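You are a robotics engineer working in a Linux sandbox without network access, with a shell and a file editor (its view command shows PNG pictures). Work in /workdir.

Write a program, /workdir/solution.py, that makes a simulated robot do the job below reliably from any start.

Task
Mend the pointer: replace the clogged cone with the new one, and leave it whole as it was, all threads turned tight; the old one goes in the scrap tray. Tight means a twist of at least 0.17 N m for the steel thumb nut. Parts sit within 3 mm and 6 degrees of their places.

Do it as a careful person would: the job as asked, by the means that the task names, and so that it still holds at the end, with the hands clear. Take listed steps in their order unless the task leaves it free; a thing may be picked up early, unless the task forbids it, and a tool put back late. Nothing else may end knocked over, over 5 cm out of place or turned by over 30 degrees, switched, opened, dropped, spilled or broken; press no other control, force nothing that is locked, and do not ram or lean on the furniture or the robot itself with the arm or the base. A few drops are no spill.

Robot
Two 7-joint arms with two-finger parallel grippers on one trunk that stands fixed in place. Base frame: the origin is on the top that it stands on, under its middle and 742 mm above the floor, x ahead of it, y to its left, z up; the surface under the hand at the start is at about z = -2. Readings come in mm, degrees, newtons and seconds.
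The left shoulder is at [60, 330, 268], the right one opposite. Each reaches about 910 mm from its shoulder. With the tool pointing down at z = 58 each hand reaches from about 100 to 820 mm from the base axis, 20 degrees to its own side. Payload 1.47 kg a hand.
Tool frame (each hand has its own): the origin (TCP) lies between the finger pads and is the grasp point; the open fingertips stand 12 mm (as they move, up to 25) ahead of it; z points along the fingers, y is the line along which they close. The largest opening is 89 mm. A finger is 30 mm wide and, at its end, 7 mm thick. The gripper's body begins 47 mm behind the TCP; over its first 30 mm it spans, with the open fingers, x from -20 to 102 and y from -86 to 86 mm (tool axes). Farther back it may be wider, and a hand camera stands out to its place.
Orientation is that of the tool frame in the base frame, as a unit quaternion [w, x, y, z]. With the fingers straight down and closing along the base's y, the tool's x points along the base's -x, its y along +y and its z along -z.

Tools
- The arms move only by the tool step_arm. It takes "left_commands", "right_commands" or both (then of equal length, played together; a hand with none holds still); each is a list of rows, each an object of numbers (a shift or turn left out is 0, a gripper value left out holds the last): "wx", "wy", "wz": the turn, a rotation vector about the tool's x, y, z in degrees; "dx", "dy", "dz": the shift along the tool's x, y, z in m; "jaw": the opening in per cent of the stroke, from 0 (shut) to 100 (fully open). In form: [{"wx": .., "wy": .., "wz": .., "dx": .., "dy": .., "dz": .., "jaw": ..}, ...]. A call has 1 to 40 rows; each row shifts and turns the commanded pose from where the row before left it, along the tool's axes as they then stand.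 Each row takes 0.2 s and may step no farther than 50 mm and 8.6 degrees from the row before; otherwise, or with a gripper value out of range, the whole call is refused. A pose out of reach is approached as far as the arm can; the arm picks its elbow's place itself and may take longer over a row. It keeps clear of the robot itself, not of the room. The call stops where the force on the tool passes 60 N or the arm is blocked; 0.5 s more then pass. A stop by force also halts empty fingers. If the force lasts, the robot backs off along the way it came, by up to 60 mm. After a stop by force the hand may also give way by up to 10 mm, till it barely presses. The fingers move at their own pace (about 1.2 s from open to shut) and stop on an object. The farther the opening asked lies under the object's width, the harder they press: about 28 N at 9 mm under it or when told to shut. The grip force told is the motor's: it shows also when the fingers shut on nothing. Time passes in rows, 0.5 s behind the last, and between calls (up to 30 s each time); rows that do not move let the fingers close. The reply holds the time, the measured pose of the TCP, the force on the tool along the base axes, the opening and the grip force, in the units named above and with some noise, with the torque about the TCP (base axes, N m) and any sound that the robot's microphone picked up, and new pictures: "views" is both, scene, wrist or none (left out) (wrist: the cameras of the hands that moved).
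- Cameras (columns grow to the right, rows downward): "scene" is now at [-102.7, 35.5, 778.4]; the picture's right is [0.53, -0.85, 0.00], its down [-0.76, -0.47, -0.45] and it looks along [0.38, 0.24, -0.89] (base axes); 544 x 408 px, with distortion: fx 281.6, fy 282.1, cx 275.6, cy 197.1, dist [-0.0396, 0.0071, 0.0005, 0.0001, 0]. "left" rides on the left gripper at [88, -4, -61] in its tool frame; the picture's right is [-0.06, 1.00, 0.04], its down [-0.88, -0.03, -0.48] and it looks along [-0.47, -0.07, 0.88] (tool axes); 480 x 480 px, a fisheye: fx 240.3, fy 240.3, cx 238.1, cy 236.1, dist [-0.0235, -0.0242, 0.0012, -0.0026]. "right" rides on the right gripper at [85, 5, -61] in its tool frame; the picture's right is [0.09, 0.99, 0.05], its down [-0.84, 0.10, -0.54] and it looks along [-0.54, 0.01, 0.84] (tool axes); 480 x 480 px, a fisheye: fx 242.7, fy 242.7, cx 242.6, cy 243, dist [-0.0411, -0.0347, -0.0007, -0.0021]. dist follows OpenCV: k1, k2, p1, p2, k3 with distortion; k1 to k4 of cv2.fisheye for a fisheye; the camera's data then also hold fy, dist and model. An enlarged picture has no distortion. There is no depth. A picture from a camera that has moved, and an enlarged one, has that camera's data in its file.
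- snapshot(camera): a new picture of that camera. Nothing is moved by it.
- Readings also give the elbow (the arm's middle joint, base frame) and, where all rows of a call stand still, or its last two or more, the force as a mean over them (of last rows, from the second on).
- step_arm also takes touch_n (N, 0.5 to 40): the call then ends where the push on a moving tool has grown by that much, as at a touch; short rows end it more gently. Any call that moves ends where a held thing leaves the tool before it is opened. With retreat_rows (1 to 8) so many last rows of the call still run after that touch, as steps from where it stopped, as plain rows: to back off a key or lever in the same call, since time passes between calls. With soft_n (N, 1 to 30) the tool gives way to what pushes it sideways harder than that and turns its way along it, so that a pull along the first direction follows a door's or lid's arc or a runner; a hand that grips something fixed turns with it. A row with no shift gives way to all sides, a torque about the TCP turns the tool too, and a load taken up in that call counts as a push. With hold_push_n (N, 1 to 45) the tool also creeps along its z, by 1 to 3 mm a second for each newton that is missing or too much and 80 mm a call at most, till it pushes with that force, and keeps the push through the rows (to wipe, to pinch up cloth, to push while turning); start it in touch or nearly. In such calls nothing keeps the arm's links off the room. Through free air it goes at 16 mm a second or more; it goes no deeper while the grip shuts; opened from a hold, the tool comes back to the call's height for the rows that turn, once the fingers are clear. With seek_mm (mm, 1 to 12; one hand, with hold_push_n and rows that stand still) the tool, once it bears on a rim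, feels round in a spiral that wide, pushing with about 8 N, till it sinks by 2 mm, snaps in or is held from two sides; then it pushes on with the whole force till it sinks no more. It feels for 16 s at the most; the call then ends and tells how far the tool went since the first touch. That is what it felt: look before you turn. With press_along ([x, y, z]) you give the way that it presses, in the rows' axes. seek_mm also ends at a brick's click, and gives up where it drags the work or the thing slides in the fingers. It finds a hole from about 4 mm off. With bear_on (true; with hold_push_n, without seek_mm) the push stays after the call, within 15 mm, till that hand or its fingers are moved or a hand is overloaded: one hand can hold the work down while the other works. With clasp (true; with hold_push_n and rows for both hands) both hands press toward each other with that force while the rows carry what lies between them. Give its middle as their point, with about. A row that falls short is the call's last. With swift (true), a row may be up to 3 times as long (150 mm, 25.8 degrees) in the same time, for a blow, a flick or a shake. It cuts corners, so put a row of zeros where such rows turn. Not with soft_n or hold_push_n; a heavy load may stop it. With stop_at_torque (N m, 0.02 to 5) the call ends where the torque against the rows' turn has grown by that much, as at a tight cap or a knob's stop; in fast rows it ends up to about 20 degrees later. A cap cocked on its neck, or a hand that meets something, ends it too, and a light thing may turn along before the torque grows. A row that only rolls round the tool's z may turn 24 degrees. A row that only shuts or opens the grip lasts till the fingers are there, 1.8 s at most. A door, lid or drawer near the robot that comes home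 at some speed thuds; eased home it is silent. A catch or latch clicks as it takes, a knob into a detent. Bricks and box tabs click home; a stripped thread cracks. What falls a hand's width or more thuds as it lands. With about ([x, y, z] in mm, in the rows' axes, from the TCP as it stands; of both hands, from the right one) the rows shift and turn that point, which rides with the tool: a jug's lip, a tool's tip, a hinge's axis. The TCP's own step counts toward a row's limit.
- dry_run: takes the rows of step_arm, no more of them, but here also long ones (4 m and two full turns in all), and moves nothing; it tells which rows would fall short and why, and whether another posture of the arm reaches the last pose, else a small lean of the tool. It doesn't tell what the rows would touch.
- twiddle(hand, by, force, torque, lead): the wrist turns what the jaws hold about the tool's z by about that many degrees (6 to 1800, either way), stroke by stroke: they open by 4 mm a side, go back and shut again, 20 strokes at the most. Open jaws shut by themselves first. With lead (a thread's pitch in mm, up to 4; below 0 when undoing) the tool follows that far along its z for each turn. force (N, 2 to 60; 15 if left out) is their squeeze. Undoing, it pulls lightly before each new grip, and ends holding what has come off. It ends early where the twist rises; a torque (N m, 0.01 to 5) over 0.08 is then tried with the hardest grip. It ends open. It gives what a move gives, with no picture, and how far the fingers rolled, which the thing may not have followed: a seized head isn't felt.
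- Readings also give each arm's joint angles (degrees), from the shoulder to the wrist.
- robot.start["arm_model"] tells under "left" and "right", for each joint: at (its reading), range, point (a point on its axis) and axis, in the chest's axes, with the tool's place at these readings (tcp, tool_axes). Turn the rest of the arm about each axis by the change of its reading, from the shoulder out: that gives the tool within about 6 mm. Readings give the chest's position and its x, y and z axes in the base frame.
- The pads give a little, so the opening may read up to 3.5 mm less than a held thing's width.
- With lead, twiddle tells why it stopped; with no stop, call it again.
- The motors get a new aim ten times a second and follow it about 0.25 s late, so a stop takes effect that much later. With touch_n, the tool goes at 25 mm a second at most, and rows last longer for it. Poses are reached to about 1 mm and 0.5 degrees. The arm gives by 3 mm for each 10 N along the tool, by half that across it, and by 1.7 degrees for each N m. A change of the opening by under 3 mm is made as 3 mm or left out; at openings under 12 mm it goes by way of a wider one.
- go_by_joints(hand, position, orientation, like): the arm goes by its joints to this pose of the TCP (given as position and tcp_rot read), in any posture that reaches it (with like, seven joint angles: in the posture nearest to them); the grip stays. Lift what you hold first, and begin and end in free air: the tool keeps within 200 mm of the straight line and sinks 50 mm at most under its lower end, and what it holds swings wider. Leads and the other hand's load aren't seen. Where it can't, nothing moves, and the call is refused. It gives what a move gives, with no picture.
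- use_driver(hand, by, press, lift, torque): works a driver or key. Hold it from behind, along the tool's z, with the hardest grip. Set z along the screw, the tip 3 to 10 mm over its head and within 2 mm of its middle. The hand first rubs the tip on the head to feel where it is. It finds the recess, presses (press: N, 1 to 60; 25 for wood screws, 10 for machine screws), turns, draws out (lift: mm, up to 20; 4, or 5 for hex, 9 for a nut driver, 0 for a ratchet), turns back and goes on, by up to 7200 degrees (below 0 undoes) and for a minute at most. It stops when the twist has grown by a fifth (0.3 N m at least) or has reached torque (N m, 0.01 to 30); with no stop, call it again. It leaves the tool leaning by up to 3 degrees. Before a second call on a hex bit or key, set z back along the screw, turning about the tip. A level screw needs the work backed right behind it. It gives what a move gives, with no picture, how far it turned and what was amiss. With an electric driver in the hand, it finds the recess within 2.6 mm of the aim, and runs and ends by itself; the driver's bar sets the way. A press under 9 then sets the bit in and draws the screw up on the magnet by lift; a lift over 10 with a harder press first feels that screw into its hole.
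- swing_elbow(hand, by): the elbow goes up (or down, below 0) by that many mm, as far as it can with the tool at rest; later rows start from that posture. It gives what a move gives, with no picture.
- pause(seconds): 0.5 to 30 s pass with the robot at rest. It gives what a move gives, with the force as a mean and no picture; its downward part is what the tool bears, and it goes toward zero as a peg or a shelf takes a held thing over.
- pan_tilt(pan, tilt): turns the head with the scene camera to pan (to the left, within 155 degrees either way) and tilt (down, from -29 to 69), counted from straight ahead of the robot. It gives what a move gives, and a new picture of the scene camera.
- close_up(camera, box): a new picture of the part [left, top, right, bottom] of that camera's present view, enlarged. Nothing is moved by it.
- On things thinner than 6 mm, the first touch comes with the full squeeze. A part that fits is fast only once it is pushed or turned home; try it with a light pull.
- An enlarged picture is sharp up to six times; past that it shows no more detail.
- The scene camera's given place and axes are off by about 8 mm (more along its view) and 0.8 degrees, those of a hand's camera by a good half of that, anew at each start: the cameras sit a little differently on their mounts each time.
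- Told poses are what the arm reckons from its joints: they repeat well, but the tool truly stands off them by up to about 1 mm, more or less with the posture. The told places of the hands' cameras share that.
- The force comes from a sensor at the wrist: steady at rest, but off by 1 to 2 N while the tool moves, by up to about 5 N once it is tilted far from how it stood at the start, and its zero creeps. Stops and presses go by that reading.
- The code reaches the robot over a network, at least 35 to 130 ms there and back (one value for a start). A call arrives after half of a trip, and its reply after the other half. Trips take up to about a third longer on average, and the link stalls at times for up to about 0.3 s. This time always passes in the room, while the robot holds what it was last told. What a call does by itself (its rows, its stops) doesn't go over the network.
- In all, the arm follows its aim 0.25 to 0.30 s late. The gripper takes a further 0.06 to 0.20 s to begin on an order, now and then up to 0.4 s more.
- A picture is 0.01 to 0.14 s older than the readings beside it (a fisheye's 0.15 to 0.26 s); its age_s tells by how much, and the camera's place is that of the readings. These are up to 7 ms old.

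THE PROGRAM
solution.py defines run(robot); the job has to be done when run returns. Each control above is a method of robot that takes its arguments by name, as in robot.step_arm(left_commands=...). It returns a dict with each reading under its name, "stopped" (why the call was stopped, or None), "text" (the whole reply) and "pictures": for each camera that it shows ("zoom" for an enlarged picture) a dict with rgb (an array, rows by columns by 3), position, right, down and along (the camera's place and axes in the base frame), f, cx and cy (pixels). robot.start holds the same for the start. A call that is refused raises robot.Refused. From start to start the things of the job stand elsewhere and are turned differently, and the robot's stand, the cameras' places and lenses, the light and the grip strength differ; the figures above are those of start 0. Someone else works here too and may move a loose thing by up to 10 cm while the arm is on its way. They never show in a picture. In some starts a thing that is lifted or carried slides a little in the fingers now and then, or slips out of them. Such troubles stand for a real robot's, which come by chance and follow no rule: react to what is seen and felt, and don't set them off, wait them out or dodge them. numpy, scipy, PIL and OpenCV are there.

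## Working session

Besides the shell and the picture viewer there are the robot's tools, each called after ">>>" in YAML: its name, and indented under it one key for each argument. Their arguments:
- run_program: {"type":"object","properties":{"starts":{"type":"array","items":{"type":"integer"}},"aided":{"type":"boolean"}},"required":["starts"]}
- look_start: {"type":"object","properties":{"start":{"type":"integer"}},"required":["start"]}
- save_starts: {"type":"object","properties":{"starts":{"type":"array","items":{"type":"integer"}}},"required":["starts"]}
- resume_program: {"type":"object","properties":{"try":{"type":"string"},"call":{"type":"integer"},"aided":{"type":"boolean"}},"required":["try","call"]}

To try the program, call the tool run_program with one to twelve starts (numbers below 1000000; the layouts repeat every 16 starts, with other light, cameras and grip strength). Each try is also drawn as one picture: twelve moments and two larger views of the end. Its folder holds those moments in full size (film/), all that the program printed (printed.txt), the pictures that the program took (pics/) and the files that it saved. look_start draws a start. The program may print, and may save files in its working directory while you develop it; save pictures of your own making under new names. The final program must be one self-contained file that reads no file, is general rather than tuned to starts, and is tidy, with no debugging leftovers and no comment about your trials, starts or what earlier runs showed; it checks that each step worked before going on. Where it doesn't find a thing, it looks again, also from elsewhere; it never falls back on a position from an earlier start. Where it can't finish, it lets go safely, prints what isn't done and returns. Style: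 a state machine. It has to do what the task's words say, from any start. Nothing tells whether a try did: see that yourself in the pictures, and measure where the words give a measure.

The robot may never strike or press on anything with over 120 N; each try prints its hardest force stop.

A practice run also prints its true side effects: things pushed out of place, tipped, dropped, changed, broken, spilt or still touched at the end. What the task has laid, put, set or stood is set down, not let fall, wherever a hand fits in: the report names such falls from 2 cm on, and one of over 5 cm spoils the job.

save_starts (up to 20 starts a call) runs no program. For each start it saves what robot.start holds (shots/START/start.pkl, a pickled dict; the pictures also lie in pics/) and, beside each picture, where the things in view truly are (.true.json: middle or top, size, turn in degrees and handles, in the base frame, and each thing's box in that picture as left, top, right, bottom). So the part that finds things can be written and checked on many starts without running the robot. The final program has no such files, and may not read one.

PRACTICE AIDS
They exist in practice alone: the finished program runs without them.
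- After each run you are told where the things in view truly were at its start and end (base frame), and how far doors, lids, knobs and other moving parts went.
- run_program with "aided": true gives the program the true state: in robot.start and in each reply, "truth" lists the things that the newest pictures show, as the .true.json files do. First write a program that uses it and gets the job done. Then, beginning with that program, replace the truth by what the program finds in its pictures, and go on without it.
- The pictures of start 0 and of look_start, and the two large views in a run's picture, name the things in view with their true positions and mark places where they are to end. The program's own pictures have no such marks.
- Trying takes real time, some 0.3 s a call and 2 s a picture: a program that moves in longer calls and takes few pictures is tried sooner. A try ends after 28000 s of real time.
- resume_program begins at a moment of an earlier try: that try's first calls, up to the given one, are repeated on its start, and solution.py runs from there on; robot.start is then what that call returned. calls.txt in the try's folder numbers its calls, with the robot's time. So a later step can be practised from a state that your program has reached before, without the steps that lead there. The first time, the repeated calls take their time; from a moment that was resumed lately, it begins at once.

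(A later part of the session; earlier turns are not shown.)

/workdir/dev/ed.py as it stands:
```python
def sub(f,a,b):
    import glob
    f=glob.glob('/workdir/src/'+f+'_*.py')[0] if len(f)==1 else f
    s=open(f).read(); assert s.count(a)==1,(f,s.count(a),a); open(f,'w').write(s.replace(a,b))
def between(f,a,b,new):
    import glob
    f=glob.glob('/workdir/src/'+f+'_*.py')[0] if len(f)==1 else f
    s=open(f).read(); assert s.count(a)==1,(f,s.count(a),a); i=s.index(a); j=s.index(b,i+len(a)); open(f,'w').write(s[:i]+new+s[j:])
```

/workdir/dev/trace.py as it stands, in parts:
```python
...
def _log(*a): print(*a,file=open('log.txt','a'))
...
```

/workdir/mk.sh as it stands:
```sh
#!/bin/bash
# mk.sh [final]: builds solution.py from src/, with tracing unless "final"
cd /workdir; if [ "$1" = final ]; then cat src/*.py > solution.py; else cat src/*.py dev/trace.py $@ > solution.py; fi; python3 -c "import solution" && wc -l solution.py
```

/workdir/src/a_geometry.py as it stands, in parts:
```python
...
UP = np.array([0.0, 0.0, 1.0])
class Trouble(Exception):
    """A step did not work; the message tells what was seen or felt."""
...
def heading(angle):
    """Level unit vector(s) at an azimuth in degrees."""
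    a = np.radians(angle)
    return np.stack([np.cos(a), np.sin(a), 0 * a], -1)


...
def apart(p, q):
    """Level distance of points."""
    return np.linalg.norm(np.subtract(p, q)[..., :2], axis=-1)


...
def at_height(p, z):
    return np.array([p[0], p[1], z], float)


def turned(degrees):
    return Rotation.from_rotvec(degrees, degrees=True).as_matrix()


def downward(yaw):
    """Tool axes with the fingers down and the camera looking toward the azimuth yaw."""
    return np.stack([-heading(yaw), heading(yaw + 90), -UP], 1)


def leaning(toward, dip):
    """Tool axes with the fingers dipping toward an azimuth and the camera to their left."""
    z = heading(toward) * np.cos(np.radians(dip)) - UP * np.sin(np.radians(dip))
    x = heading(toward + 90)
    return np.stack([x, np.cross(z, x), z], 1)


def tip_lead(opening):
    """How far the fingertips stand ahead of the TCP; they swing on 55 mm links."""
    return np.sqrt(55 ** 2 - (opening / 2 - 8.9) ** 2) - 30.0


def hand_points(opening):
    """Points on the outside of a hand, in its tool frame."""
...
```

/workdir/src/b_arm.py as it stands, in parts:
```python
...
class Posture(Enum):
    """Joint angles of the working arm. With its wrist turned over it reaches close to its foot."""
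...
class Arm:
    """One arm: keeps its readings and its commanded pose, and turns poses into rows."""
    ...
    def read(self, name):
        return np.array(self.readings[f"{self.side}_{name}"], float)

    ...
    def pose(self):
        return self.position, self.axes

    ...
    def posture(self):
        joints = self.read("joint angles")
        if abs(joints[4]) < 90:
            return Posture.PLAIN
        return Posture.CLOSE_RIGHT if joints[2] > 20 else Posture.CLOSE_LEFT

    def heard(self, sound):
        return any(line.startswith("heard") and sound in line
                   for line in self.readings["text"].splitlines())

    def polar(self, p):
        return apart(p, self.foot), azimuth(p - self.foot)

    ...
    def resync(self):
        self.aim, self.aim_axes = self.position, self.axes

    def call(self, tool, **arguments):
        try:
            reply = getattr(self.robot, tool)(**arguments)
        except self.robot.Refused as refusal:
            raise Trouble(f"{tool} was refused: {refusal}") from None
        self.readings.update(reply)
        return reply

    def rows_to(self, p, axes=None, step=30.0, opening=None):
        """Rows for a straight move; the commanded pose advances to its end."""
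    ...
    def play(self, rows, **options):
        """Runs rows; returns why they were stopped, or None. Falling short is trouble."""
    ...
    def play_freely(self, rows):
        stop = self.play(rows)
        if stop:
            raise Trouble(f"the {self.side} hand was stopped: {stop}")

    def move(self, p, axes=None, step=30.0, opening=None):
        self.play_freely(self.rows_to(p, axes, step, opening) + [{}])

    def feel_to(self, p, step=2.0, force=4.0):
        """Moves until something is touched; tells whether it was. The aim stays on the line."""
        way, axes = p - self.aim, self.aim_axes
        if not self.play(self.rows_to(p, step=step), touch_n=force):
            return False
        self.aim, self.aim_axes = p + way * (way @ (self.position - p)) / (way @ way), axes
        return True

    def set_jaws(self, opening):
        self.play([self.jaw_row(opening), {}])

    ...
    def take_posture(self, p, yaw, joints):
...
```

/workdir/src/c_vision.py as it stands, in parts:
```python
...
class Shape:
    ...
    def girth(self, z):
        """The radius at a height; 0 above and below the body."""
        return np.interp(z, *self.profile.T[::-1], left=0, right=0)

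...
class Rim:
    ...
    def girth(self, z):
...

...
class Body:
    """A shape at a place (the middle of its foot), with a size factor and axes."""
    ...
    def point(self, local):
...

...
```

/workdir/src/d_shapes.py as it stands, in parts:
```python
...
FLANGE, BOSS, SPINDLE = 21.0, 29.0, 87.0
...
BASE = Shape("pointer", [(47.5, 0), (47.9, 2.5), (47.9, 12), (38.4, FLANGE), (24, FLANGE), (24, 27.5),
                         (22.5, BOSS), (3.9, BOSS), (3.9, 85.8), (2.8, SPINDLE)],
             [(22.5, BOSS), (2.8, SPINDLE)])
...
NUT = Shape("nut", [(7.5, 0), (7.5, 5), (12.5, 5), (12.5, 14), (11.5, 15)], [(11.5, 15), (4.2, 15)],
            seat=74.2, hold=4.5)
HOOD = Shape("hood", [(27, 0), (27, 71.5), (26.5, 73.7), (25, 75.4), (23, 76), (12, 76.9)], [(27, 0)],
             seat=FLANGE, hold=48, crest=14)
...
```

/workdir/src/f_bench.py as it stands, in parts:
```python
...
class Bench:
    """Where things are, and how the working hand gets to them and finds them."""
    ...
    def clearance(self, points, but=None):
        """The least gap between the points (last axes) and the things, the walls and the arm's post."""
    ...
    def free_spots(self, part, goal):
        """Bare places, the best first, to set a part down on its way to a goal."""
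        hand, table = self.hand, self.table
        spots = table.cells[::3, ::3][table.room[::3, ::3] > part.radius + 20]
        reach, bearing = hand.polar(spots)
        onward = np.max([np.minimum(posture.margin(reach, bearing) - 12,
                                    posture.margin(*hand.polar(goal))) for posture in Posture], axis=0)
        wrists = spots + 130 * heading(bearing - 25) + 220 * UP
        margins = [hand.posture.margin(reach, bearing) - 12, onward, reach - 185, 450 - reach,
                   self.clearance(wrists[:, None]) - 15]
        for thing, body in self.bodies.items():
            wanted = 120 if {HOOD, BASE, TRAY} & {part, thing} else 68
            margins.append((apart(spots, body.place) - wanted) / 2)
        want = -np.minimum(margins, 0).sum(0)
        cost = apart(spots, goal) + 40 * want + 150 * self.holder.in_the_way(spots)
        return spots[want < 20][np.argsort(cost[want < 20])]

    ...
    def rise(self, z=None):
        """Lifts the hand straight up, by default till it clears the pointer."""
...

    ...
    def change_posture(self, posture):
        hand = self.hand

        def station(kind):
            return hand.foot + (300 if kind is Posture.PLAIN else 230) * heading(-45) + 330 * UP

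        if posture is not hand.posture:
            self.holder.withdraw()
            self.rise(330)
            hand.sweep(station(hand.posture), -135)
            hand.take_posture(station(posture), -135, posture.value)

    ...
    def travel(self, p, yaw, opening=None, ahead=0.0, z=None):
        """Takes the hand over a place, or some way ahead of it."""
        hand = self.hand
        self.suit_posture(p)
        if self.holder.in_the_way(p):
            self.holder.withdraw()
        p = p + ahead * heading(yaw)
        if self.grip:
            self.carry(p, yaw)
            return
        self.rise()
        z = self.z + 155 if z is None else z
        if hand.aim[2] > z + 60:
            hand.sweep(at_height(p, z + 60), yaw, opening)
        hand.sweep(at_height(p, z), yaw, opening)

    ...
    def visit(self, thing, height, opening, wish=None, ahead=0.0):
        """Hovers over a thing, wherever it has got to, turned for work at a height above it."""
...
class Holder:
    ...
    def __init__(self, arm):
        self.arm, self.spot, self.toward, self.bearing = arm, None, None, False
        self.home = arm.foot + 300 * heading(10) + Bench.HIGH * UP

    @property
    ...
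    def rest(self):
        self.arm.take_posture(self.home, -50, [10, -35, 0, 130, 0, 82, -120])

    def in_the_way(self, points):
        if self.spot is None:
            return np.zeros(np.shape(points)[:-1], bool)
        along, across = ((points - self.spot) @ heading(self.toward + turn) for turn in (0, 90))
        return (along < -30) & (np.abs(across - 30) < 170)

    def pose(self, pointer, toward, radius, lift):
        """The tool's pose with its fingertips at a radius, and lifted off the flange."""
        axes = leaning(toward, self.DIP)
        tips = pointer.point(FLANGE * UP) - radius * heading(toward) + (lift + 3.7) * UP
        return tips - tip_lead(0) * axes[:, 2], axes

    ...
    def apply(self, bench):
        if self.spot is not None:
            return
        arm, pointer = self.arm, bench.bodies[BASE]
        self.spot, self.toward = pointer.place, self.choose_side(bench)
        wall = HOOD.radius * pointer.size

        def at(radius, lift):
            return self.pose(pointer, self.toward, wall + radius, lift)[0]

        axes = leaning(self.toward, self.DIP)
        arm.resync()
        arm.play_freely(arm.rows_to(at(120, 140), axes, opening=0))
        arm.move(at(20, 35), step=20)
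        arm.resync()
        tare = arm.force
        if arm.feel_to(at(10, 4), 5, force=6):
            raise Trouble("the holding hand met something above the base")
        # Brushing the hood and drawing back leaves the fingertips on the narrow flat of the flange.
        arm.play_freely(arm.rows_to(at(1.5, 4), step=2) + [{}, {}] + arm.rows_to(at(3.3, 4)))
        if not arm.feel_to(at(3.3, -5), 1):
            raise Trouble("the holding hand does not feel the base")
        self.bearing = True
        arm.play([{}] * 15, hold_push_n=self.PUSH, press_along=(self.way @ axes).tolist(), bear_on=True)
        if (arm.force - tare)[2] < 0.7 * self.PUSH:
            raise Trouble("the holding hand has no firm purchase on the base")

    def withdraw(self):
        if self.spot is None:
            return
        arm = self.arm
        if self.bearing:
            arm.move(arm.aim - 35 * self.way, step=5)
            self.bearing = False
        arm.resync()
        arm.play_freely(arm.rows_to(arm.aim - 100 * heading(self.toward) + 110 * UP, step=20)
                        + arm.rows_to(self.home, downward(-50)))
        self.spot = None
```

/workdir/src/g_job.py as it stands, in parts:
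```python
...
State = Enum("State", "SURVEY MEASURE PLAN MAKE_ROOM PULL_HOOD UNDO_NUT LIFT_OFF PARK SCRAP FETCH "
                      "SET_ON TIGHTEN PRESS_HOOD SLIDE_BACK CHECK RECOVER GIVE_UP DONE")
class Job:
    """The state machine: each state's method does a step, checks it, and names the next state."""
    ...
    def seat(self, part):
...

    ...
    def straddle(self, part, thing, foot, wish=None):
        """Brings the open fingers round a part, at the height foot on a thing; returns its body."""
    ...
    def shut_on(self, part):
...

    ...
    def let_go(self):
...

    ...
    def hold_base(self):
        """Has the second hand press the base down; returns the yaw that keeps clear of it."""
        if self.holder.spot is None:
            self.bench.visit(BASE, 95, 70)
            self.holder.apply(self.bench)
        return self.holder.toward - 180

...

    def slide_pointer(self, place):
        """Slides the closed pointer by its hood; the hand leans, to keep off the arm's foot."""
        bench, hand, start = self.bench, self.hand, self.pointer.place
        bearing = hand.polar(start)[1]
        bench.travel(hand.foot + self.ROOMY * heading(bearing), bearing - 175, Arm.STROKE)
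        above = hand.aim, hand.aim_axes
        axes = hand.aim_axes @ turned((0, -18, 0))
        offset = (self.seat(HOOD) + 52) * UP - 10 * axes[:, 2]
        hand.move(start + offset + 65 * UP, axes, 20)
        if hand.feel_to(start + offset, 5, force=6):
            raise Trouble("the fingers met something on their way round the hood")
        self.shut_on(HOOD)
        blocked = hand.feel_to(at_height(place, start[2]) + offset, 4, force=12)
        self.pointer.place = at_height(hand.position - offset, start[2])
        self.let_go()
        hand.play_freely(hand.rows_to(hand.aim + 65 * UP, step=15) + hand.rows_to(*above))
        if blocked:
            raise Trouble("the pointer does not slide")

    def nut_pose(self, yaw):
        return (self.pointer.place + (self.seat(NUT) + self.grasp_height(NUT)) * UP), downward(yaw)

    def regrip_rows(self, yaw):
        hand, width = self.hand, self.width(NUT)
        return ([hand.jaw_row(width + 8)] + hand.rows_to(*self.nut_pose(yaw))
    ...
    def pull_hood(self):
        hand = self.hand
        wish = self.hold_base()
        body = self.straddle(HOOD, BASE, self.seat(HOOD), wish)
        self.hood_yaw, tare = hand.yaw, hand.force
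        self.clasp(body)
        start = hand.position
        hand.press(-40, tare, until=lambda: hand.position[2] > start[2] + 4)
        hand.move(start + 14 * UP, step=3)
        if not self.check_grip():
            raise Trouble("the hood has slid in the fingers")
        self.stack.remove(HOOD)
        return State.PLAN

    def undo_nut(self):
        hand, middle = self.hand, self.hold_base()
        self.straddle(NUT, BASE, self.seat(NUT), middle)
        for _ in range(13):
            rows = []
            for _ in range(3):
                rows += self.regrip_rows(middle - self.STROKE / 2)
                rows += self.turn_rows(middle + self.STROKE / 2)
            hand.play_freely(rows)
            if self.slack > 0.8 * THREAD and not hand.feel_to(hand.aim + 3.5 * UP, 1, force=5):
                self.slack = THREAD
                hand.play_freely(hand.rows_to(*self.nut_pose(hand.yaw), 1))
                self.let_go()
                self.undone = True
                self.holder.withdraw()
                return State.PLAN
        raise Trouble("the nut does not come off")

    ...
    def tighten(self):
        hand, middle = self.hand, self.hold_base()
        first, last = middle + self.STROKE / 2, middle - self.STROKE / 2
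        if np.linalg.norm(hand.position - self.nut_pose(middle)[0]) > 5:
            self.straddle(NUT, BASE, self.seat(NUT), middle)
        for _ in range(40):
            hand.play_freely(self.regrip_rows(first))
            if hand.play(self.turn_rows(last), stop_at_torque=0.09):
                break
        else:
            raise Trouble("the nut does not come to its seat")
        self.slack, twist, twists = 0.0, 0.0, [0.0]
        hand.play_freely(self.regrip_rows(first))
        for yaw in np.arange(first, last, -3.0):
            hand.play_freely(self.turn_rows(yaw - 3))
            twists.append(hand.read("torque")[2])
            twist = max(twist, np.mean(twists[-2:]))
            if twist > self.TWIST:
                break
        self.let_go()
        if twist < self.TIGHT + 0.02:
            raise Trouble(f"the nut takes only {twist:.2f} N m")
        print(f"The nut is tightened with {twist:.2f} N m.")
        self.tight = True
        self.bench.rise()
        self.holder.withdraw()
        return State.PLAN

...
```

View /workdir/runs/032_start8/film.png

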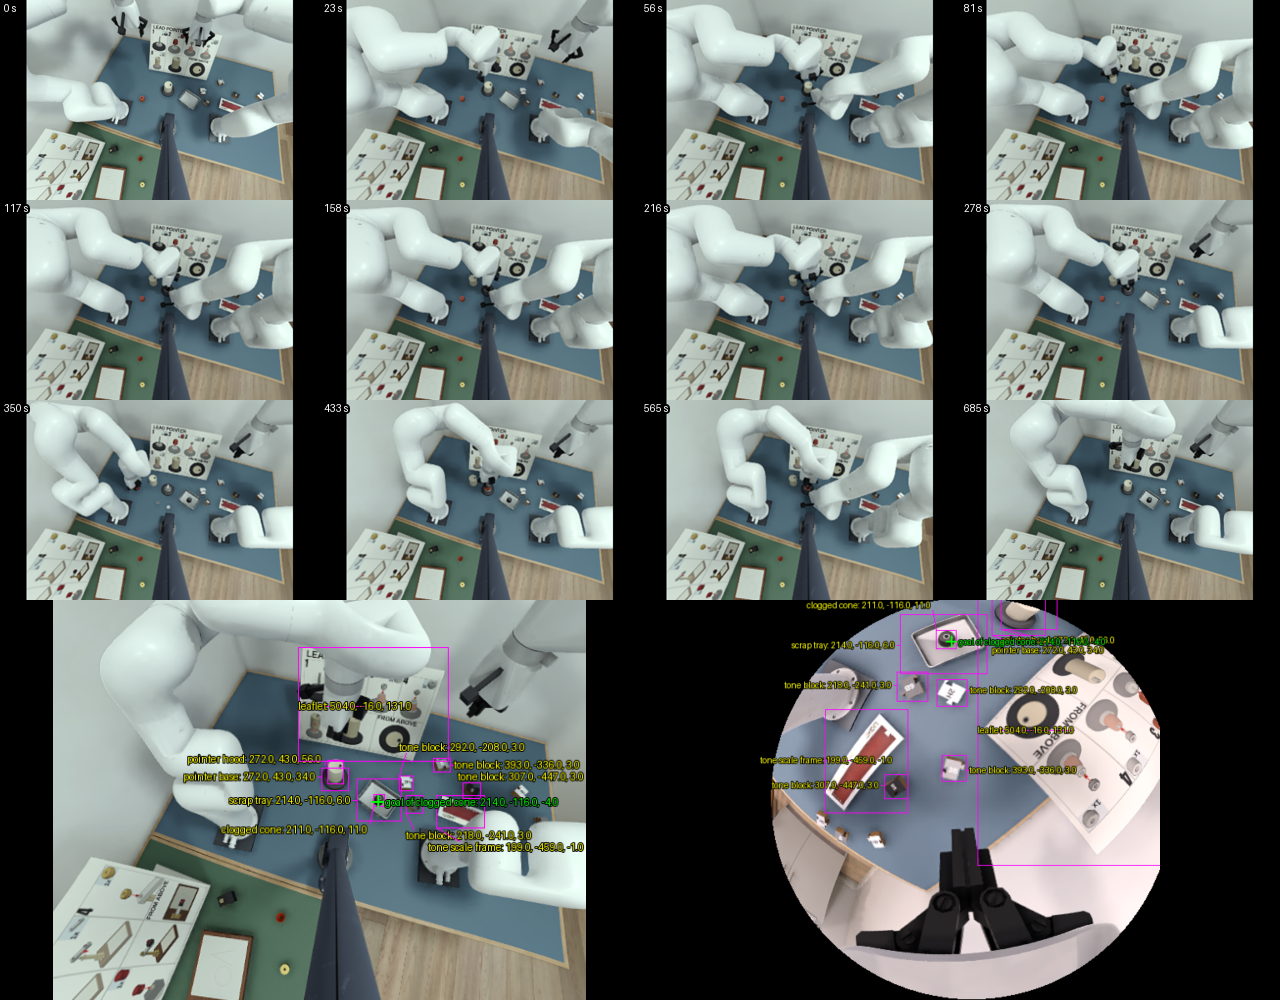

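```bash
cd /workdir; cat > /tmp/p.py <<'EOF'
def _m(self):
    import time
    b,h=self.bench,self.hand; H=self.holder; arm=H.arm
    L={0:(231,-12),1:(195,4),2:(315,-13),3:(285,-30),4:(287,9),6:(308,15),7:(353,-46),8:(353,-55),9:(249,10),10:(200,18),11:(193,-48),12:(251,28),14:(351,3)}
    for k in sorted(L,key=lambda k:-L[k][0]):
        r,a=L[k]; p=h.foot+r*heading(a); body=Body(BASE,p)
        b.travel(p,a-100,70,z=150)
        nat=arm.polar(p)[1]; out=[]
        for via in ((60,220),(30,120),(120,140)):
            s=''
            for tw in nat+np.arange(-40,41,10):
                arm.resync(); ax=leaning(tw,45); rows=[]
                for rr,ll in (via,(20,35),(0,-5)): rows+=arm.rows_to(H.pose(body,tw,27+rr,ll)[0],ax,45)
                t=self.hand.robot.dry_run(right_commands=rows)
                if k in(14,11) and via[0]==60 and abs(tw-nat)<1: _log(t)
                tx=t['text']; s+='b' if 'meet' in tx else 'j' if 'at its end' in tx else 'x' if 'short by' in tx else '.'
            out.append(s)
        _log('RES',k,h.posture.name,'nat %.0f roll %.0f'%(nat,nat-180-a),*out)
    return State.DONE
Job.measure=_m
EOF
./mk.sh /tmp/p.py
```

```text
1546 solution.py
```

>>> run_program:
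  starts: [2]
  aided: true

```text
start 2: the program ran to its end; ended at 102 s after 390 calls; force stops 0; side effects: none; picture: runs/033_start2/film.png
truly, at the start (base frame, mm): new cone middle [439.0, 402.0, 7.0], turned 175.0 degrees; pointer hood middle [367.0, 259.0, 59.0], turned -117.0 degrees; scrap tray top [406.0, 104.0, -5.0], turned -117.0 degrees; tone block middle [417.0, -28.0, 2.0], turned -99.0 degrees; scrap tray middle [406.0, 104.0, 4.0], turned -117.0 degrees; leaflet middle [642.0, 166.0, 122.0], turned -107.0 degrees; tone block middle [294.0, -17.0, 2.0], turned -58.0 degrees; tone block middle [457.0, -148.0, 2.0], turned -50.0 degrees; pointer base middle [367.0, 259.0, 36.0], turned -117.0 degrees; tone block middle [337.0, -286.0, 2.0], turned 149.0 degrees; tone scale frame middle [252.0, -238.0, -1.0], turned -103.0 degrees
truly, at the end (base frame, mm): pointer hood middle [367.0, 259.0, 59.0], turned -117.0 degrees; scrap tray top [406.0, 104.0, -5.0], turned -117.0 degrees; pointer base middle [367.0, 259.0, 36.0], turned -117.0 degrees; tone block middle [294.0, -17.0, 2.0], turned -58.0 degrees; scrap tray middle [406.0, 104.0, 4.0], turned -117.0 degrees; tone block middle [337.0, -286.0, 2.0], turned 149.0 degrees; tone block middle [417.0, -28.0, 2.0], turned -99.0 degrees; tone scale frame middle [252.0, -238.0, -1.0], turned -103.0 degrees; tone block middle [348.0, -423.0, 2.0], turned -72.0 degrees; tone block middle [457.0, -148.0, 2.0], turned -50.0 degrees; tone block middle [229.0, -488.0, 2.0], turned -83.0 degrees; tone block middle [134.0, -467.0, 2.0], turned -66.0 degrees
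```

```bash
cd /workdir; grep -E "RES|^\{|TROUBLE" runs/033_start2/log.txt | cut -c1-600
```

```text
RES 7 PLAIN nat 59 roll -75 ......... ......... ....j....
RES 8 PLAIN nat 61 roll -64 ......... ......... ...jbj...
{'stopped': None, 'text': 'every row is in reach', 'every row is in reach': '', 'truth': [{'name': 'new cone', 'centre': [439.0, 402.0, 7.0], 'size': [37.0, 37.0, 32.0], 'yaw': 175.0, 'tilt': 0, 'foot_top_z': [-9.0, 22.0]}, {'name': 'pointer hood', 'centre': [367.0, 259.0, 59.0], 'size': [55.0, 55.0, 93.0], 'yaw': -117.0, 'tilt': 0, 'foot_top_z': [13.0, 105.0]}, {'name': 'scrap tray', 'top': [406.0, 104.0, -5.0], 'size': [109.0, 86.0], 'yaw': -117.0}, {'name': 'pointer base', 'centre': [367.0, 259.0, 36.0], 'size': [99.0, 99.0, 90.0], 'yaw': -117.0, 'tilt': 0, 'foot_top_z': [-9.0, 81.0]}, {'na
RES 14 PLAIN nat 63 roll -120 bb....... ......... b........
RES 2 PLAIN nat 62 roll -105 b........ ......... .........
RES 6 PLAIN nat 68 roll -127 bbb...... bb....... bbb......
RES 4 PLAIN nat 68 roll -121 bb....... bb....... bbb......
RES 3 PLAIN nat 65 roll -85 ......... ......... .........
RES 12 PLAIN nat 74 roll -134 bbbbb.... bbbb..... bbbbb....
RES 9 PLAIN nat 71 roll -119 bbbb..... bb....... bbbb.....
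RES 0 CLOSE_RIGHT nat 70 roll -98 bbbbbbbbj bb....... bb.......
RES 10 CLOSE_RIGHT nat 75 roll -123 bbbbbbbbb bbbbb.... bbbbb....
RES 1 CLOSE_RIGHT nat 74 roll -110 bbbbbbbbb bbbb..... bbbb..jjj
{'stopped': None, 'text': 'right hand would fall short: row 10 (row 10: the arm would meet the other arm; short by 32.0 mm and 4.0 degrees; another posture of the arm reaches the last pose)', 'right hand would fall short': 'row 10 (row 10: the arm would meet the other arm; short by 32.0 mm and 4.0 degrees; another posture of the arm reaches the last pose)', 'truth': [{'name': 'new cone', 'centre': [439.0, 402.0, 7.0], 'size': [37.0, 37.0, 32.0], 'yaw': 175.0, 'tilt': 0, 'foot_top_z': [-9.0, 22.0]}, {'name': 'pointer hood', 'centre': [367.0, 259.0, 59.0], 'size': [55.0, 55.0, 93.0], 'yaw': -117
RES 11 CLOSE_RIGHT nat 76 roll -56 bbbbbbbbb b........ bb.......
```

```bash
cd /workdir; grep -E "slide_pointer/(feel_to|shut)" runs/032_start1/log.txt runs/032_start5/log.txt | sed -E 's/ +/ /g' | cut -c18-190; dev/sm 030 | grep pop; dev/sm 025 | grep pop; dev/sm 032 | grep "8 L"; grep -c TRUE runs/032_start1/log.txt
```

```text
og.txt:31 t43 l make_room/slide_pointer/feel_to [230.2 344. 73.9] y-170.5 F [-0.1 0. 0.4] T0.00 w88.9 J [ 102 -31 -94 147 147 -53 -134 474] 
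og.txt:32 t45 l make_room/slide_pointer/shut_on/set_jaws [230.6 343.9 75. ] y-170.4 F [-0.5 -1.1 2.9] T-0.01 w52.8 J [ 101 -31 -94 147 147 -53 -134 473] 
og.txt:33 t46 l make_room/slide_pointer/feel_to [230.7 343.9 75. ] y-170.5 F [0.4 2.1 0.2] T0.21 w52.8 J [ 103 -31 -95 147 148 -53 -134 473] TOUCH
og.txt:68 t98 l make_room/slide_pointer/feel_to [230.3 343.6 76.1] y-170.5 F [0.1 0. 0.6] T-0.01 w88.9 J [ 102 -30 -95 147 149 -52 -136 467] 
og.txt:69 t100 l make_room/slide_pointer/shut_on/set_jaws [230.6 343.7 76.3] y-170.6 F [0.2 0.6 1.1] T-0.02 w52.8 J [ 102 -30 -95 147 149 -52 -136 467] 
og.txt:70 t101 l make_room/slide_pointer/feel_to [230.8 343.6 76.3] y-170.6 F [0.9 2.7 0.5] T0.12 w52.8 J [ 103 -31 -96 146 148 -53 -135 469] TOUCH
og.txt:105 t152 l make_room/slide_pointer/feel_to [230.3 344.2 73.9] y-170.7 F [0.5 0.2 0.5] T0.00 w88.9 J [ 103 -30 -96 147 148 -52 -135 467] 
og.txt:106 t154 l make_room/slide_pointer/shut_on/set_jaws [230.5 343.8 74.1] y-170.6 F [ 0.5 -2.1 1. ] T-0.01 w52.8 J [ 103 -30 -96 147 149 -52 -135 467] 
og.txt:107 t156 l make_room/slide_pointer/feel_to [230.8 343.8 74.1] y-170.6 F [ 0.6 -1.3 3.3] T-0.24 w52.8 J [ 103 -31 -96 146 148 -53 -135 470] TOUCH
og.txt:31 t43 l make_room/slide_pointer/feel_to [190.1 349.1 89.6] y-166.9 F [0.3 0.4 0.7] T0.02 w88.8 J [ 83 -32 -78 155 149 -54 -131 485] 
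og.txt:32 t45 l make_room/slide_pointer/shut_on/set_jaws [190. 349.6 89.7] y-167.0 F [-0.3 2.9 1.4] T0.00 w52.4 J [ 83 -32 -78 155 149 -54 -131 485] 
og.txt:33 t49 l make_room/slide_pointer/feel_to [254.1 359. 89.8] y-166.9 F [-4.1 0. 1.4] T0.00 w52.4 J [ 100 -36 -95 142 145 -59 -132 494] 
2 L2 extra recover give_up | pop -3.6 snap
5 L5 extra recover survey measure make_room measure recover give_up | pop -6.4 snap
8 L8 extra recover give_up | pop -2.9 snap
11 L11 extra recover pull_hood give_up | pop snap
0 L0 extra recover park recover park give_up | pop -12.8 snap
2 L2 extra recover give_up | pop -2.9 snap
5 L5 extra make_room measure recover pull_hood give_up | pop snap
8 L8 extra recover survey measure park recover park give_up | pop 0.8 snap
8 L8 extra recover undo_nut park recover tighten fetch | pop 1. snap 0.3
5
```

```bash
cd /workdir; cat > /tmp/p.py <<'EOF'
def run(robot):
    h=Arm(robot,'left',dict(robot.start))
    for i in range(7):
        s=h.play(h.rows_to(h.aim+1.5*heading(4))); print(h.position,h.force,h.read('torque'),h.read('joint angles').astype(int),s)
EOF
./mk.sh /tmp/p.py
```

```text
1530 solution.py
```

>>> resume_program:
  try: "032_start1"
  call: 32

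```text
start 1: the program crashed; ended at 46 s after 1 calls; force stops 0; side effects: lp hood is still touched; picture: runs/034_start1/film.png
truly, at the start (base frame, mm): new cone middle [247.0, 512.0, 13.0], turned -169.0 degrees; pointer hood middle [228.0, 343.0, 64.0], turned -87.0 degrees; scrap tray top [299.0, 207.0, 2.0], turned -95.0 degrees; tone block middle [465.0, 32.0, 9.0], turned 47.0 degrees; tone block middle [377.0, 73.0, 9.0], turned -131.0 degrees; tone block middle [279.0, 76.0, 9.0], turned -58.0 degrees; tone block middle [485.0, -100.0, 9.0], turned 165.0 degrees; scrap tray middle [299.0, 207.0, 12.0], turned -95.0 degrees; tone scale frame middle [334.0, -120.0, 5.0], turned -77.0 degrees; tone block middle [474.0, -228.0, 9.0], turned -77.0 degrees; pointer base middle [228.0, 343.0, 41.0], turned -87.0 degrees; leaflet middle [463.0, 480.0, 138.0], turned -83.0 degrees
truly, at the end (base frame, mm): new cone middle [247.0, 512.0, 13.0], turned -169.0 degrees; pointer hood middle [228.0, 343.0, 64.0], turned -87.0 degrees; scrap tray top [299.0, 207.0, 2.0], turned -95.0 degrees; pointer base middle [228.0, 343.0, 41.0], turned -87.0 degrees; scrap tray middle [299.0, 207.0, 12.0], turned -95.0 degrees; leaflet middle [463.0, 480.0, 138.0], turned -83.0 degrees; tone block middle [279.0, 76.0, 9.0], turned -58.0 degrees; tone block middle [377.0, 73.0, 9.0], turned -131.0 degrees; tone block middle [360.0, -316.0, 9.0], turned -4.0 degrees; tone block middle [453.0, -336.0, 9.0], turned -138.0 degrees; tone block middle [474.0, -228.0, 9.0], turned -77.0 degrees; tone scale frame middle [334.0, -120.0, 5.0], turned -77.0 degrees; tone block middle [485.0, -100.0, 9.0], turned 165.0 degrees; tone block middle [465.0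, 32.0, 9.0], turned 47.0 degrees
Traceback (most recent call last):
  File "solution.py", line 1530, in run
    s=h.play(h.rows_to(h.aim+1.5*heading(4))); print(h.position,h.force,h.read('torque'),h.read('joint angles').astype(int),s)
  File "solution.py", line 194, in play
    reply = self.call("step_arm", **{f"{self.side}_commands": rows[first:first + 40]},
  File "solution.py", line 1446, in _call
    h=_J['job'].holder
      ~~^^^^^^^
KeyError: 'job'
```

```bash
cd /workdir; sed -i 's/    h=Arm(robot/    Arm.call=_call0; h=Arm(robot/' /tmp/p.py; ./mk.sh /tmp/p.py
```

```text
1530 solution.py
```

>>> resume_program:
  try: "032_start1"
  call: 32

```text
start 1: the program ran to its end; ended at 51 s after 7 calls; force stops 0; side effects: lp hood is still touched; picture: runs/035_start1/film.png
truly, at the start (base frame, mm): new cone middle [247.0, 512.0, 13.0], turned -169.0 degrees; pointer hood middle [228.0, 343.0, 64.0], turned -87.0 degrees; scrap tray top [299.0, 207.0, 2.0], turned -95.0 degrees; tone block middle [465.0, 32.0, 9.0], turned 47.0 degrees; tone block middle [377.0, 73.0, 9.0], turned -131.0 degrees; tone block middle [279.0, 76.0, 9.0], turned -58.0 degrees; tone block middle [485.0, -100.0, 9.0], turned 165.0 degrees; scrap tray middle [299.0, 207.0, 12.0], turned -95.0 degrees; tone scale frame middle [334.0, -120.0, 5.0], turned -77.0 degrees; tone block middle [474.0, -228.0, 9.0], turned -77.0 degrees; pointer base middle [228.0, 343.0, 41.0], turned -87.0 degrees; leaflet middle [463.0, 480.0, 138.0], turned -83.0 degrees
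truly, at the end (base frame, mm): new cone middle [247.0, 512.0, 13.0], turned -169.0 degrees; pointer hood middle [230.0, 344.0, 65.0], turned -87.0 degrees; scrap tray top [299.0, 207.0, 2.0], turned -95.0 degrees; pointer base middle [229.0, 344.0, 42.0], turned -88.0 degrees; scrap tray middle [299.0, 207.0, 12.0], turned -95.0 degrees; leaflet middle [463.0, 480.0, 138.0], turned -83.0 degrees; tone block middle [279.0, 76.0, 9.0], turned -58.0 degrees; tone block middle [377.0, 73.0, 9.0], turned -131.0 degrees; tone block middle [360.0, -316.0, 9.0], turned -4.0 degrees; tone block middle [453.0, -336.0, 9.0], turned -138.0 degrees; tone block middle [474.0, -228.0, 9.0], turned -77.0 degrees; tone scale frame middle [334.0, -120.0, 5.0], turned -77.0 degrees; tone block middle [485.0, -100.0, 9.0], turned 165.0 degrees; tone block middle [465.0, 32.0, 9.0], turned 47.0 degrees
[230.3 344.   74.9] [-2.3 -1.9  1.2] [-0.04 -0.04  0.01] [ 101  -31  -94  147  147  -53 -134] None
[230.4 344.   74.8] [-6.8 -2.8  2.3] [-0.08 -0.09  0.03] [ 102  -32  -94  147  147  -53 -134] None
[230.5 344.   74.8] [-9.1 -1.7  2.7] [-0.09  0.01  0.05] [ 102  -32  -95  147  147  -53 -134] None
[230.7 344.1  74.9] [-10.8  -2.5   2.4] [-0.23  0.   -0.02] [ 103  -32  -95  147  147  -53 -134] None
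[231.3 344.2  75.2] [-12.5  -2.1   3.7] [-0.13  0.15 -0.11] [ 103  -32  -96  146  147  -54 -134] None
[231.7 344.2  75.4] [-14.6  -1.7   3.6] [-0.22  0.31 -0.09] [ 104  -32  -97  146  148  -54 -134] None
[232.1 344.3  75.5] [-17.1  -2.6   6.9] [-0.2   0.39 -0.09] [ 104  -32  -97  145  148  -54 -134] None
```

```bash
cd /workdir; for d in runs/0{1,2,3}*; do [ -f $d/log.txt ] && grep -h "pull_hood/press" $d/log.txt | sed -E 's/.*F \[ *([^]]*)\].*w[0-9.]+ J [^]]*\](.*)/\1\2/' | awk -v d=${d#runs/} 'BEGIN{s=""} {s=s" "$3$5} END{if(s)print d,s}'; done | sort -t t -k3 -n | uniq -f0 | cut -c1-100
```

```text
022_start0  -3.5 -10.5 -16.5 -0.3pop
023_start0  -3.3 -10.5 -16.2 -0.2pop
024_start0  -3.3 -11.7 -14.8 -0.2pop
025_start0  -6.4 -12.8 -0.5pop
020_start2  -3.3 -0.8pop -0.3
022_start2  -0.8pop -0.6
023_start2  -2.8 -0.3pop -0.3
024_start2  -0.1pop -0.7
025_start2  -2.9 -0.4pop -0.3
030_start2  -3.6 -0.4pop -0.7
030_start5  -6.4 -0.2pop
022_start8  -0.1pop -0.4 -0.6
023_start8  -3.1 -0.6pop -0.4
024_start8  -2.7 -0.4pop -0.5
025_start8  -0.2pop -0.3
030_start8  -2.9 -0.4pop -0.4
032_start8  -0.5pop -0.5 -0.5
```

```bash
cd /workdir; cat > /tmp/p.py <<'EOF'
def run(robot):
    Arm.call=_call0; h=Arm(robot,'left',dict(robot.start))
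    def P(s): 
        t=h.readings['truth']; t=t.get('things',t) if isinstance(t,dict) else t
        t=[x for x in t if x['name']=='pointer base' and 'centre' in x][0]
        _log(h.position,h.force,h.read('torque'),t['centre'],t['tilt'],t['yaw'],(s or '')[:20],h.heard('pop'))
    p=h.aim.copy()
    for i in range(4):
        P(h.play(h.rows_to(p+7*(i+1)*heading(4)+12*(-1)**i*heading(94),step=5)))
    P(h.play(h.rows_to(p+28*heading(4),step=5)))
    h.set_jaws(70); h.resync(); P('open')
    P(str(h.feel_to(h.aim-35*UP,2,4))); h.move(h.aim+4*UP); h.set_jaws(40); P('shut'); h.move(h.aim+1.2*UP); P('lift')
    for i in range(7): P(h.play(h.rows_to(h.aim-4*heading(4))))
EOF
./mk.sh /tmp/p.py
```

```text
1539 solution.py
```

>>> resume_program:
  try: "032_start1"
  call: 32
  aided: true

```text
start 1: the program ran to its end; ended at 69 s after 17 calls; force stops 0; side effects: lp hood is still touched; picture: runs/036_start1/film.png
truly, at the start (base frame, mm): new cone middle [247.0, 512.0, 13.0], turned -169.0 degrees; pointer hood middle [228.0, 343.0, 64.0], turned -87.0 degrees; scrap tray top [299.0, 207.0, 2.0], turned -95.0 degrees; tone block middle [465.0, 32.0, 9.0], turned 47.0 degrees; tone block middle [377.0, 73.0, 9.0], turned -131.0 degrees; tone block middle [279.0, 76.0, 9.0], turned -58.0 degrees; tone block middle [485.0, -100.0, 9.0], turned 165.0 degrees; scrap tray middle [299.0, 207.0, 12.0], turned -95.0 degrees; tone scale frame middle [334.0, -120.0, 5.0], turned -77.0 degrees; tone block middle [474.0, -228.0, 9.0], turned -77.0 degrees; pointer base middle [228.0, 343.0, 41.0], turned -87.0 degrees; leaflet middle [463.0, 480.0, 138.0], turned -83.0 degrees
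truly, at the end (base frame, mm): new cone middle [247.0, 512.0, 13.0], turned -169.0 degrees; pointer hood middle [212.0, 340.0, 64.0], turned -91.0 degrees; scrap tray top [299.0, 207.0, 2.0], turned -95.0 degrees; pointer base middle [212.0, 340.0, 41.0], turned -91.0 degrees; scrap tray middle [299.0, 207.0, 12.0], turned -95.0 degrees; leaflet middle [463.0, 480.0, 138.0], turned -83.0 degrees; tone block middle [279.0, 76.0, 9.0], turned -58.0 degrees; tone block middle [377.0, 73.0, 9.0], turned -131.0 degrees; tone block middle [360.0, -316.0, 9.0], turned -4.0 degrees; tone block middle [453.0, -336.0, 9.0], turned -138.0 degrees; tone block middle [474.0, -228.0, 9.0], turned -77.0 degrees; tone scale frame middle [334.0, -120.0, 5.0], turned -77.0 degrees; tone block middle [465.0, 32.0, 9.0], turned 47.0 degrees; tone block middle [485.0, -100.0, 9.0], turned 165.0 degrees
```

```bash
cd /workdir; cat runs/036_start1/log.txt | sed -E 's/ +/ /g'
```

```text
[232.3 348.7 76.8] [-10.4 -21.1 10.8] [-0.85 0.25 -0.07] [230.0, 347.0, 43.0] 2 -87.0 False
[237.3 339.7 77.1] [-15.5 16.4 11.6] [0.58 0.25 0.16] [234.0, 340.0, 44.0] 3 -87.0 False
[241.3 350.1 77.9] [-19.7 -19.5 15.7] [-0.87 0.58 -0.12] [236.0, 348.0, 45.0] 5 -91.0 False
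[246.4 341.9 79.7] [-24.9 18.1 20.1] [0.96 0.83 0.23] [239.0, 342.0, 47.0] 8 -89.0 False
[246.5 345.6 79.6] [-25.2 -0.8 22.9] [-0.15 0.68 -0.05] [239.0, 345.0, 47.0] 8 -89.0 False
[244.5 345.7 77.8] [-0.3 0.1 0.3] [-0.05 -0.05 0. ] [233.0, 344.0, 41.0] 0 -89.0 open False
[259.2 346.6 44.1] [0.6 0.1 0.4] [-0.02 0.02 -0.01] [233.0, 344.0, 41.0] 0 -89.0 True False
[259.2 348.5 48.9] [-0.4 5.5 2.4] [ 0.04 0.07 -0.11] [233.0, 344.0, 41.0] 0 -89.0 shut False
[259.2 348.5 48.9] [ 0.3 6.2 -2.8] [ 0.1 0.01 -0.14] [233.0, 344.0, 41.0] 0 -89.0 lift False
[259.1 348.5 49.1] [6.7 6. 0.2] [ 0.09 0. -0.13] [233.0, 344.0, 41.0] 0 -89.0 False
[257.6 347.5 49.4] [12.1 3.8 0.1] [ 0.16 -0.12 -0.16] [232.0, 343.0, 41.0] 0 -89.0 False
[253.7 346.6 49.4] [10.1 3.6 0.3] [ 0.14 -0.23 -0.11] [228.0, 342.0, 41.0] 0 -90.0 False
[250.6 345.5 49.2] [11.7 1.1 0.4] [ 0.11 -0.11 -0.04] [225.0, 341.0, 41.0] 0 -90.0 False
[246.8 345.3 49.4] [13.8 2. 0.4] [ 0.09 -0.14 -0.04] [221.0, 341.0, 41.0] 0 -90.0 False
[242.7 345.1 49.4] [12.4 1.8 1. ] [ 0.12 -0.15 -0.03] [217.0, 340.0, 41.0] 0 -91.0 False
[238.3 344.5 49.5] [12.1 0.4 1.4] [ 0.17 -0.12 -0.09] [212.0, 340.0, 41.0] 0 -91.0 False
```

```bash
cd /workdir; python3 - <<'EOF'
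exec(open('/workdir/dev/ed.py').read())
between('g','''    def slide_pointer(self, place):''','''    def nut_pose(''','''    def slide_pointer(self, place):
        """Slides the closed pointer by its hood, taken as low as can be so that it does not tip."""
        bench, hand, start = self.bench, self.hand, self.pointer.place
        bearing = hand.polar(start)[1]
        bench.travel(hand.foot + self.ROOMY * heading(bearing), bearing - 175, Arm.STROKE)
        above, beside = (hand.aim, hand.aim_axes), start + 13 * heading(bearing)
        hand.move(beside + 150 * UP, hand.aim_axes @ turned((0, -18, 0)), 20)
        hand.feel_to(beside + 85 * UP, 5) or hand.feel_to(beside + 30 * UP, 2)
        if hand.aim[2] > start[2] + 84:
            raise Trouble("the fingers met something on their way round the hood")
        hand.move(hand.aim + 4 * UP)
        self.shut_on(HOOD)
        hand.move(hand.aim + UP)
        offset = hand.position - start
        for _ in range(2):
            hand.feel_to(hand.aim + at_height(place + offset - hand.position, 0), 3, force=28)
        self.pointer.place = at_height(hand.position - offset, start[2])
        hand.move(at_height(hand.position, hand.aim[2]))
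        self.let_go()
        hand.play_freely(hand.rows_to(hand.aim + 95 * UP, step=15) + hand.rows_to(*above))
        if apart(self.pointer.place, place) > 8:
            raise Trouble("the pointer does not slide")

''')
between('f','''    def in_the_way(self, points):''','''    def pose(''','')
between('f','''    def pose(self, pointer''','''        # Brushing the hood''','''    def pose(self, pointer, toward, gap, lift):
        """The tool's pose with its fingertips a gap off the pointer's side, and lifted off its flange."""
        axes = leaning(toward, self.DIP)
        wall = max(pointer.shape.girth(FLANGE + 10), 20) * pointer.size
        tips = pointer.point(FLANGE * UP) - (wall + gap) * heading(toward) + (lift + 3.7) * UP
        return tips - tip_lead(0) * axes[:, 2], axes

    def approach_rows(self, pointer, toward, stages):
        self.arm.resync()
        return [row for gap, lift in ((30, 120), (20, 35), (0, -5))[:stages]
                for row in self.arm.rows_to(*self.pose(pointer, toward, gap, lift), 35, opening=0)]

    def choose_side(self, bench):
        """A direction that suits both arms and keeps the hand off the things around."""
        pointer, table = bench.bodies[BASE], bench.table
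        natural, bearing = self.arm.polar(pointer.place)[1], bench.hand.polar(pointer.place)[1]
        low, high = (-135, -75) if bench.hand.posture is Posture.PLAIN else (-125, -90)

        def cost(toward):
            p, axes = self.pose(pointer, toward, 6, 0)
            points = p + hand_points(20)[8:] @ axes.T
            low_points = points[points[:, 2] < bench.z + 45]
            gap = min(bench.clearance(points, BASE),
                      table.at(table.room, low_points[apart(low_points, pointer.place) > 85]).min())
            roll = toward - 180 - bearing
            return (abs(toward - natural) + 3 * abs(roll - np.clip(roll, low, high))
                    + 2 * np.clip(8 - gap, 0, 16)
                    + 10 * max(110 - apart(points, bench.hand.foot).min(), 0))

        for toward in sorted(natural + np.arange(-35, 36, 5), key=cost):
            trial = self.arm.call("dry_run", right_commands=self.approach_rows(pointer, toward, 3))
            if "fall short" not in trial["text"]:
                return toward
        raise Trouble("the holding hand has no way to the base")

    def apply(self, bench):
        arm, pointer = self.arm, bench.bodies[BASE]
        self.toward = self.choose_side(bench)

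        def at(gap, lift):
            return self.pose(pointer, self.toward, gap, lift)[0]

        arm.play_freely(self.approach_rows(pointer, self.toward, 2) + [{}])
        arm.resync()
        tare = arm.force
        if arm.feel_to(at(10, 4), 5, force=6):
            raise Trouble("the holding hand met something above the base")
''')
between('f','''        self.bearing = True
''','''        if (arm.force - tare)[2]''','''        self.bearing = True
        arm.play([{}] * 15, hold_push_n=self.PUSH, press_along=(self.way @ arm.axes).tolist(),
                 bear_on=True)
''')
s=open('src/f_bench.py').read()
s=s[:s.index('    def withdraw(self):')]+'''    def withdraw(self):
        if self.toward is None:
            return
        arm, back = self.arm, -heading(self.toward)
        if self.bearing:
            self.bearing = False
            arm.move(arm.aim - 35 * self.way, step=5)
        arm.resync()
        arm.move(at_height(arm.aim + 30 * back, max(arm.aim[2], 150)), step=20)
        self.rest()
'''
open('src/f_bench.py','w').write(s)
sub('f','''        self.arm, self.spot, self.toward, self.bearing = arm, None, None, False
        self.home = arm.foot + 300 * heading(10) + Bench.HIGH * UP
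''','''        self.arm, self.toward, self.bearing = arm, None, False
''')
sub('f','''        self.arm.take_posture(self.home, -50, [10, -35, 0, 130, 0, 82, -120])
''','''        home = self.arm.foot + 300 * heading(10) + Bench.HIGH * UP
        if self.toward is not None:
            self.arm.call("step_arm", right_commands=self.arm.rows_to(home, downward(-50), 35))
        self.arm.take_posture(home, -50, [10, -35, 0, 130, 0, 82, -120])
        self.toward = None
''')
sub('f',''' + 40 * want + 150 * self.holder.in_the_way(spots)''',''' + 40 * want''')
sub('f','''        if self.holder.in_the_way(p):
            self.holder.withdraw()
''','')
sub('f','''            self.holder.withdraw()
            self.rise(330)''','''            self.rise(330)''')
sub('g','''        if self.holder.spot is None:
            self.bench.visit(BASE, 95, 70)
            self.holder.apply(self.bench)
''','''        self.bench.visit(BASE, 95, 70)
        self.holder.apply(self.bench)
''')
sub('g','''        self.stack.remove(HOOD)
''','''        self.holder.withdraw()
        self.stack.remove(HOOD)
''')
sub('g','''        if np.linalg.norm(hand.position - self.nut_pose(middle)[0]) > 5:
            self.straddle(NUT, BASE, self.seat(NUT), middle)
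''','''        self.straddle(NUT, BASE, self.seat(NUT), middle)
''')
EOF
sed -i 's/p=\[x for x in L\[:i\] if re.match/p=[x for x in L[:i] if re.match/' dev/sm; ./mk.sh
```

```text
1527 solution.py
```

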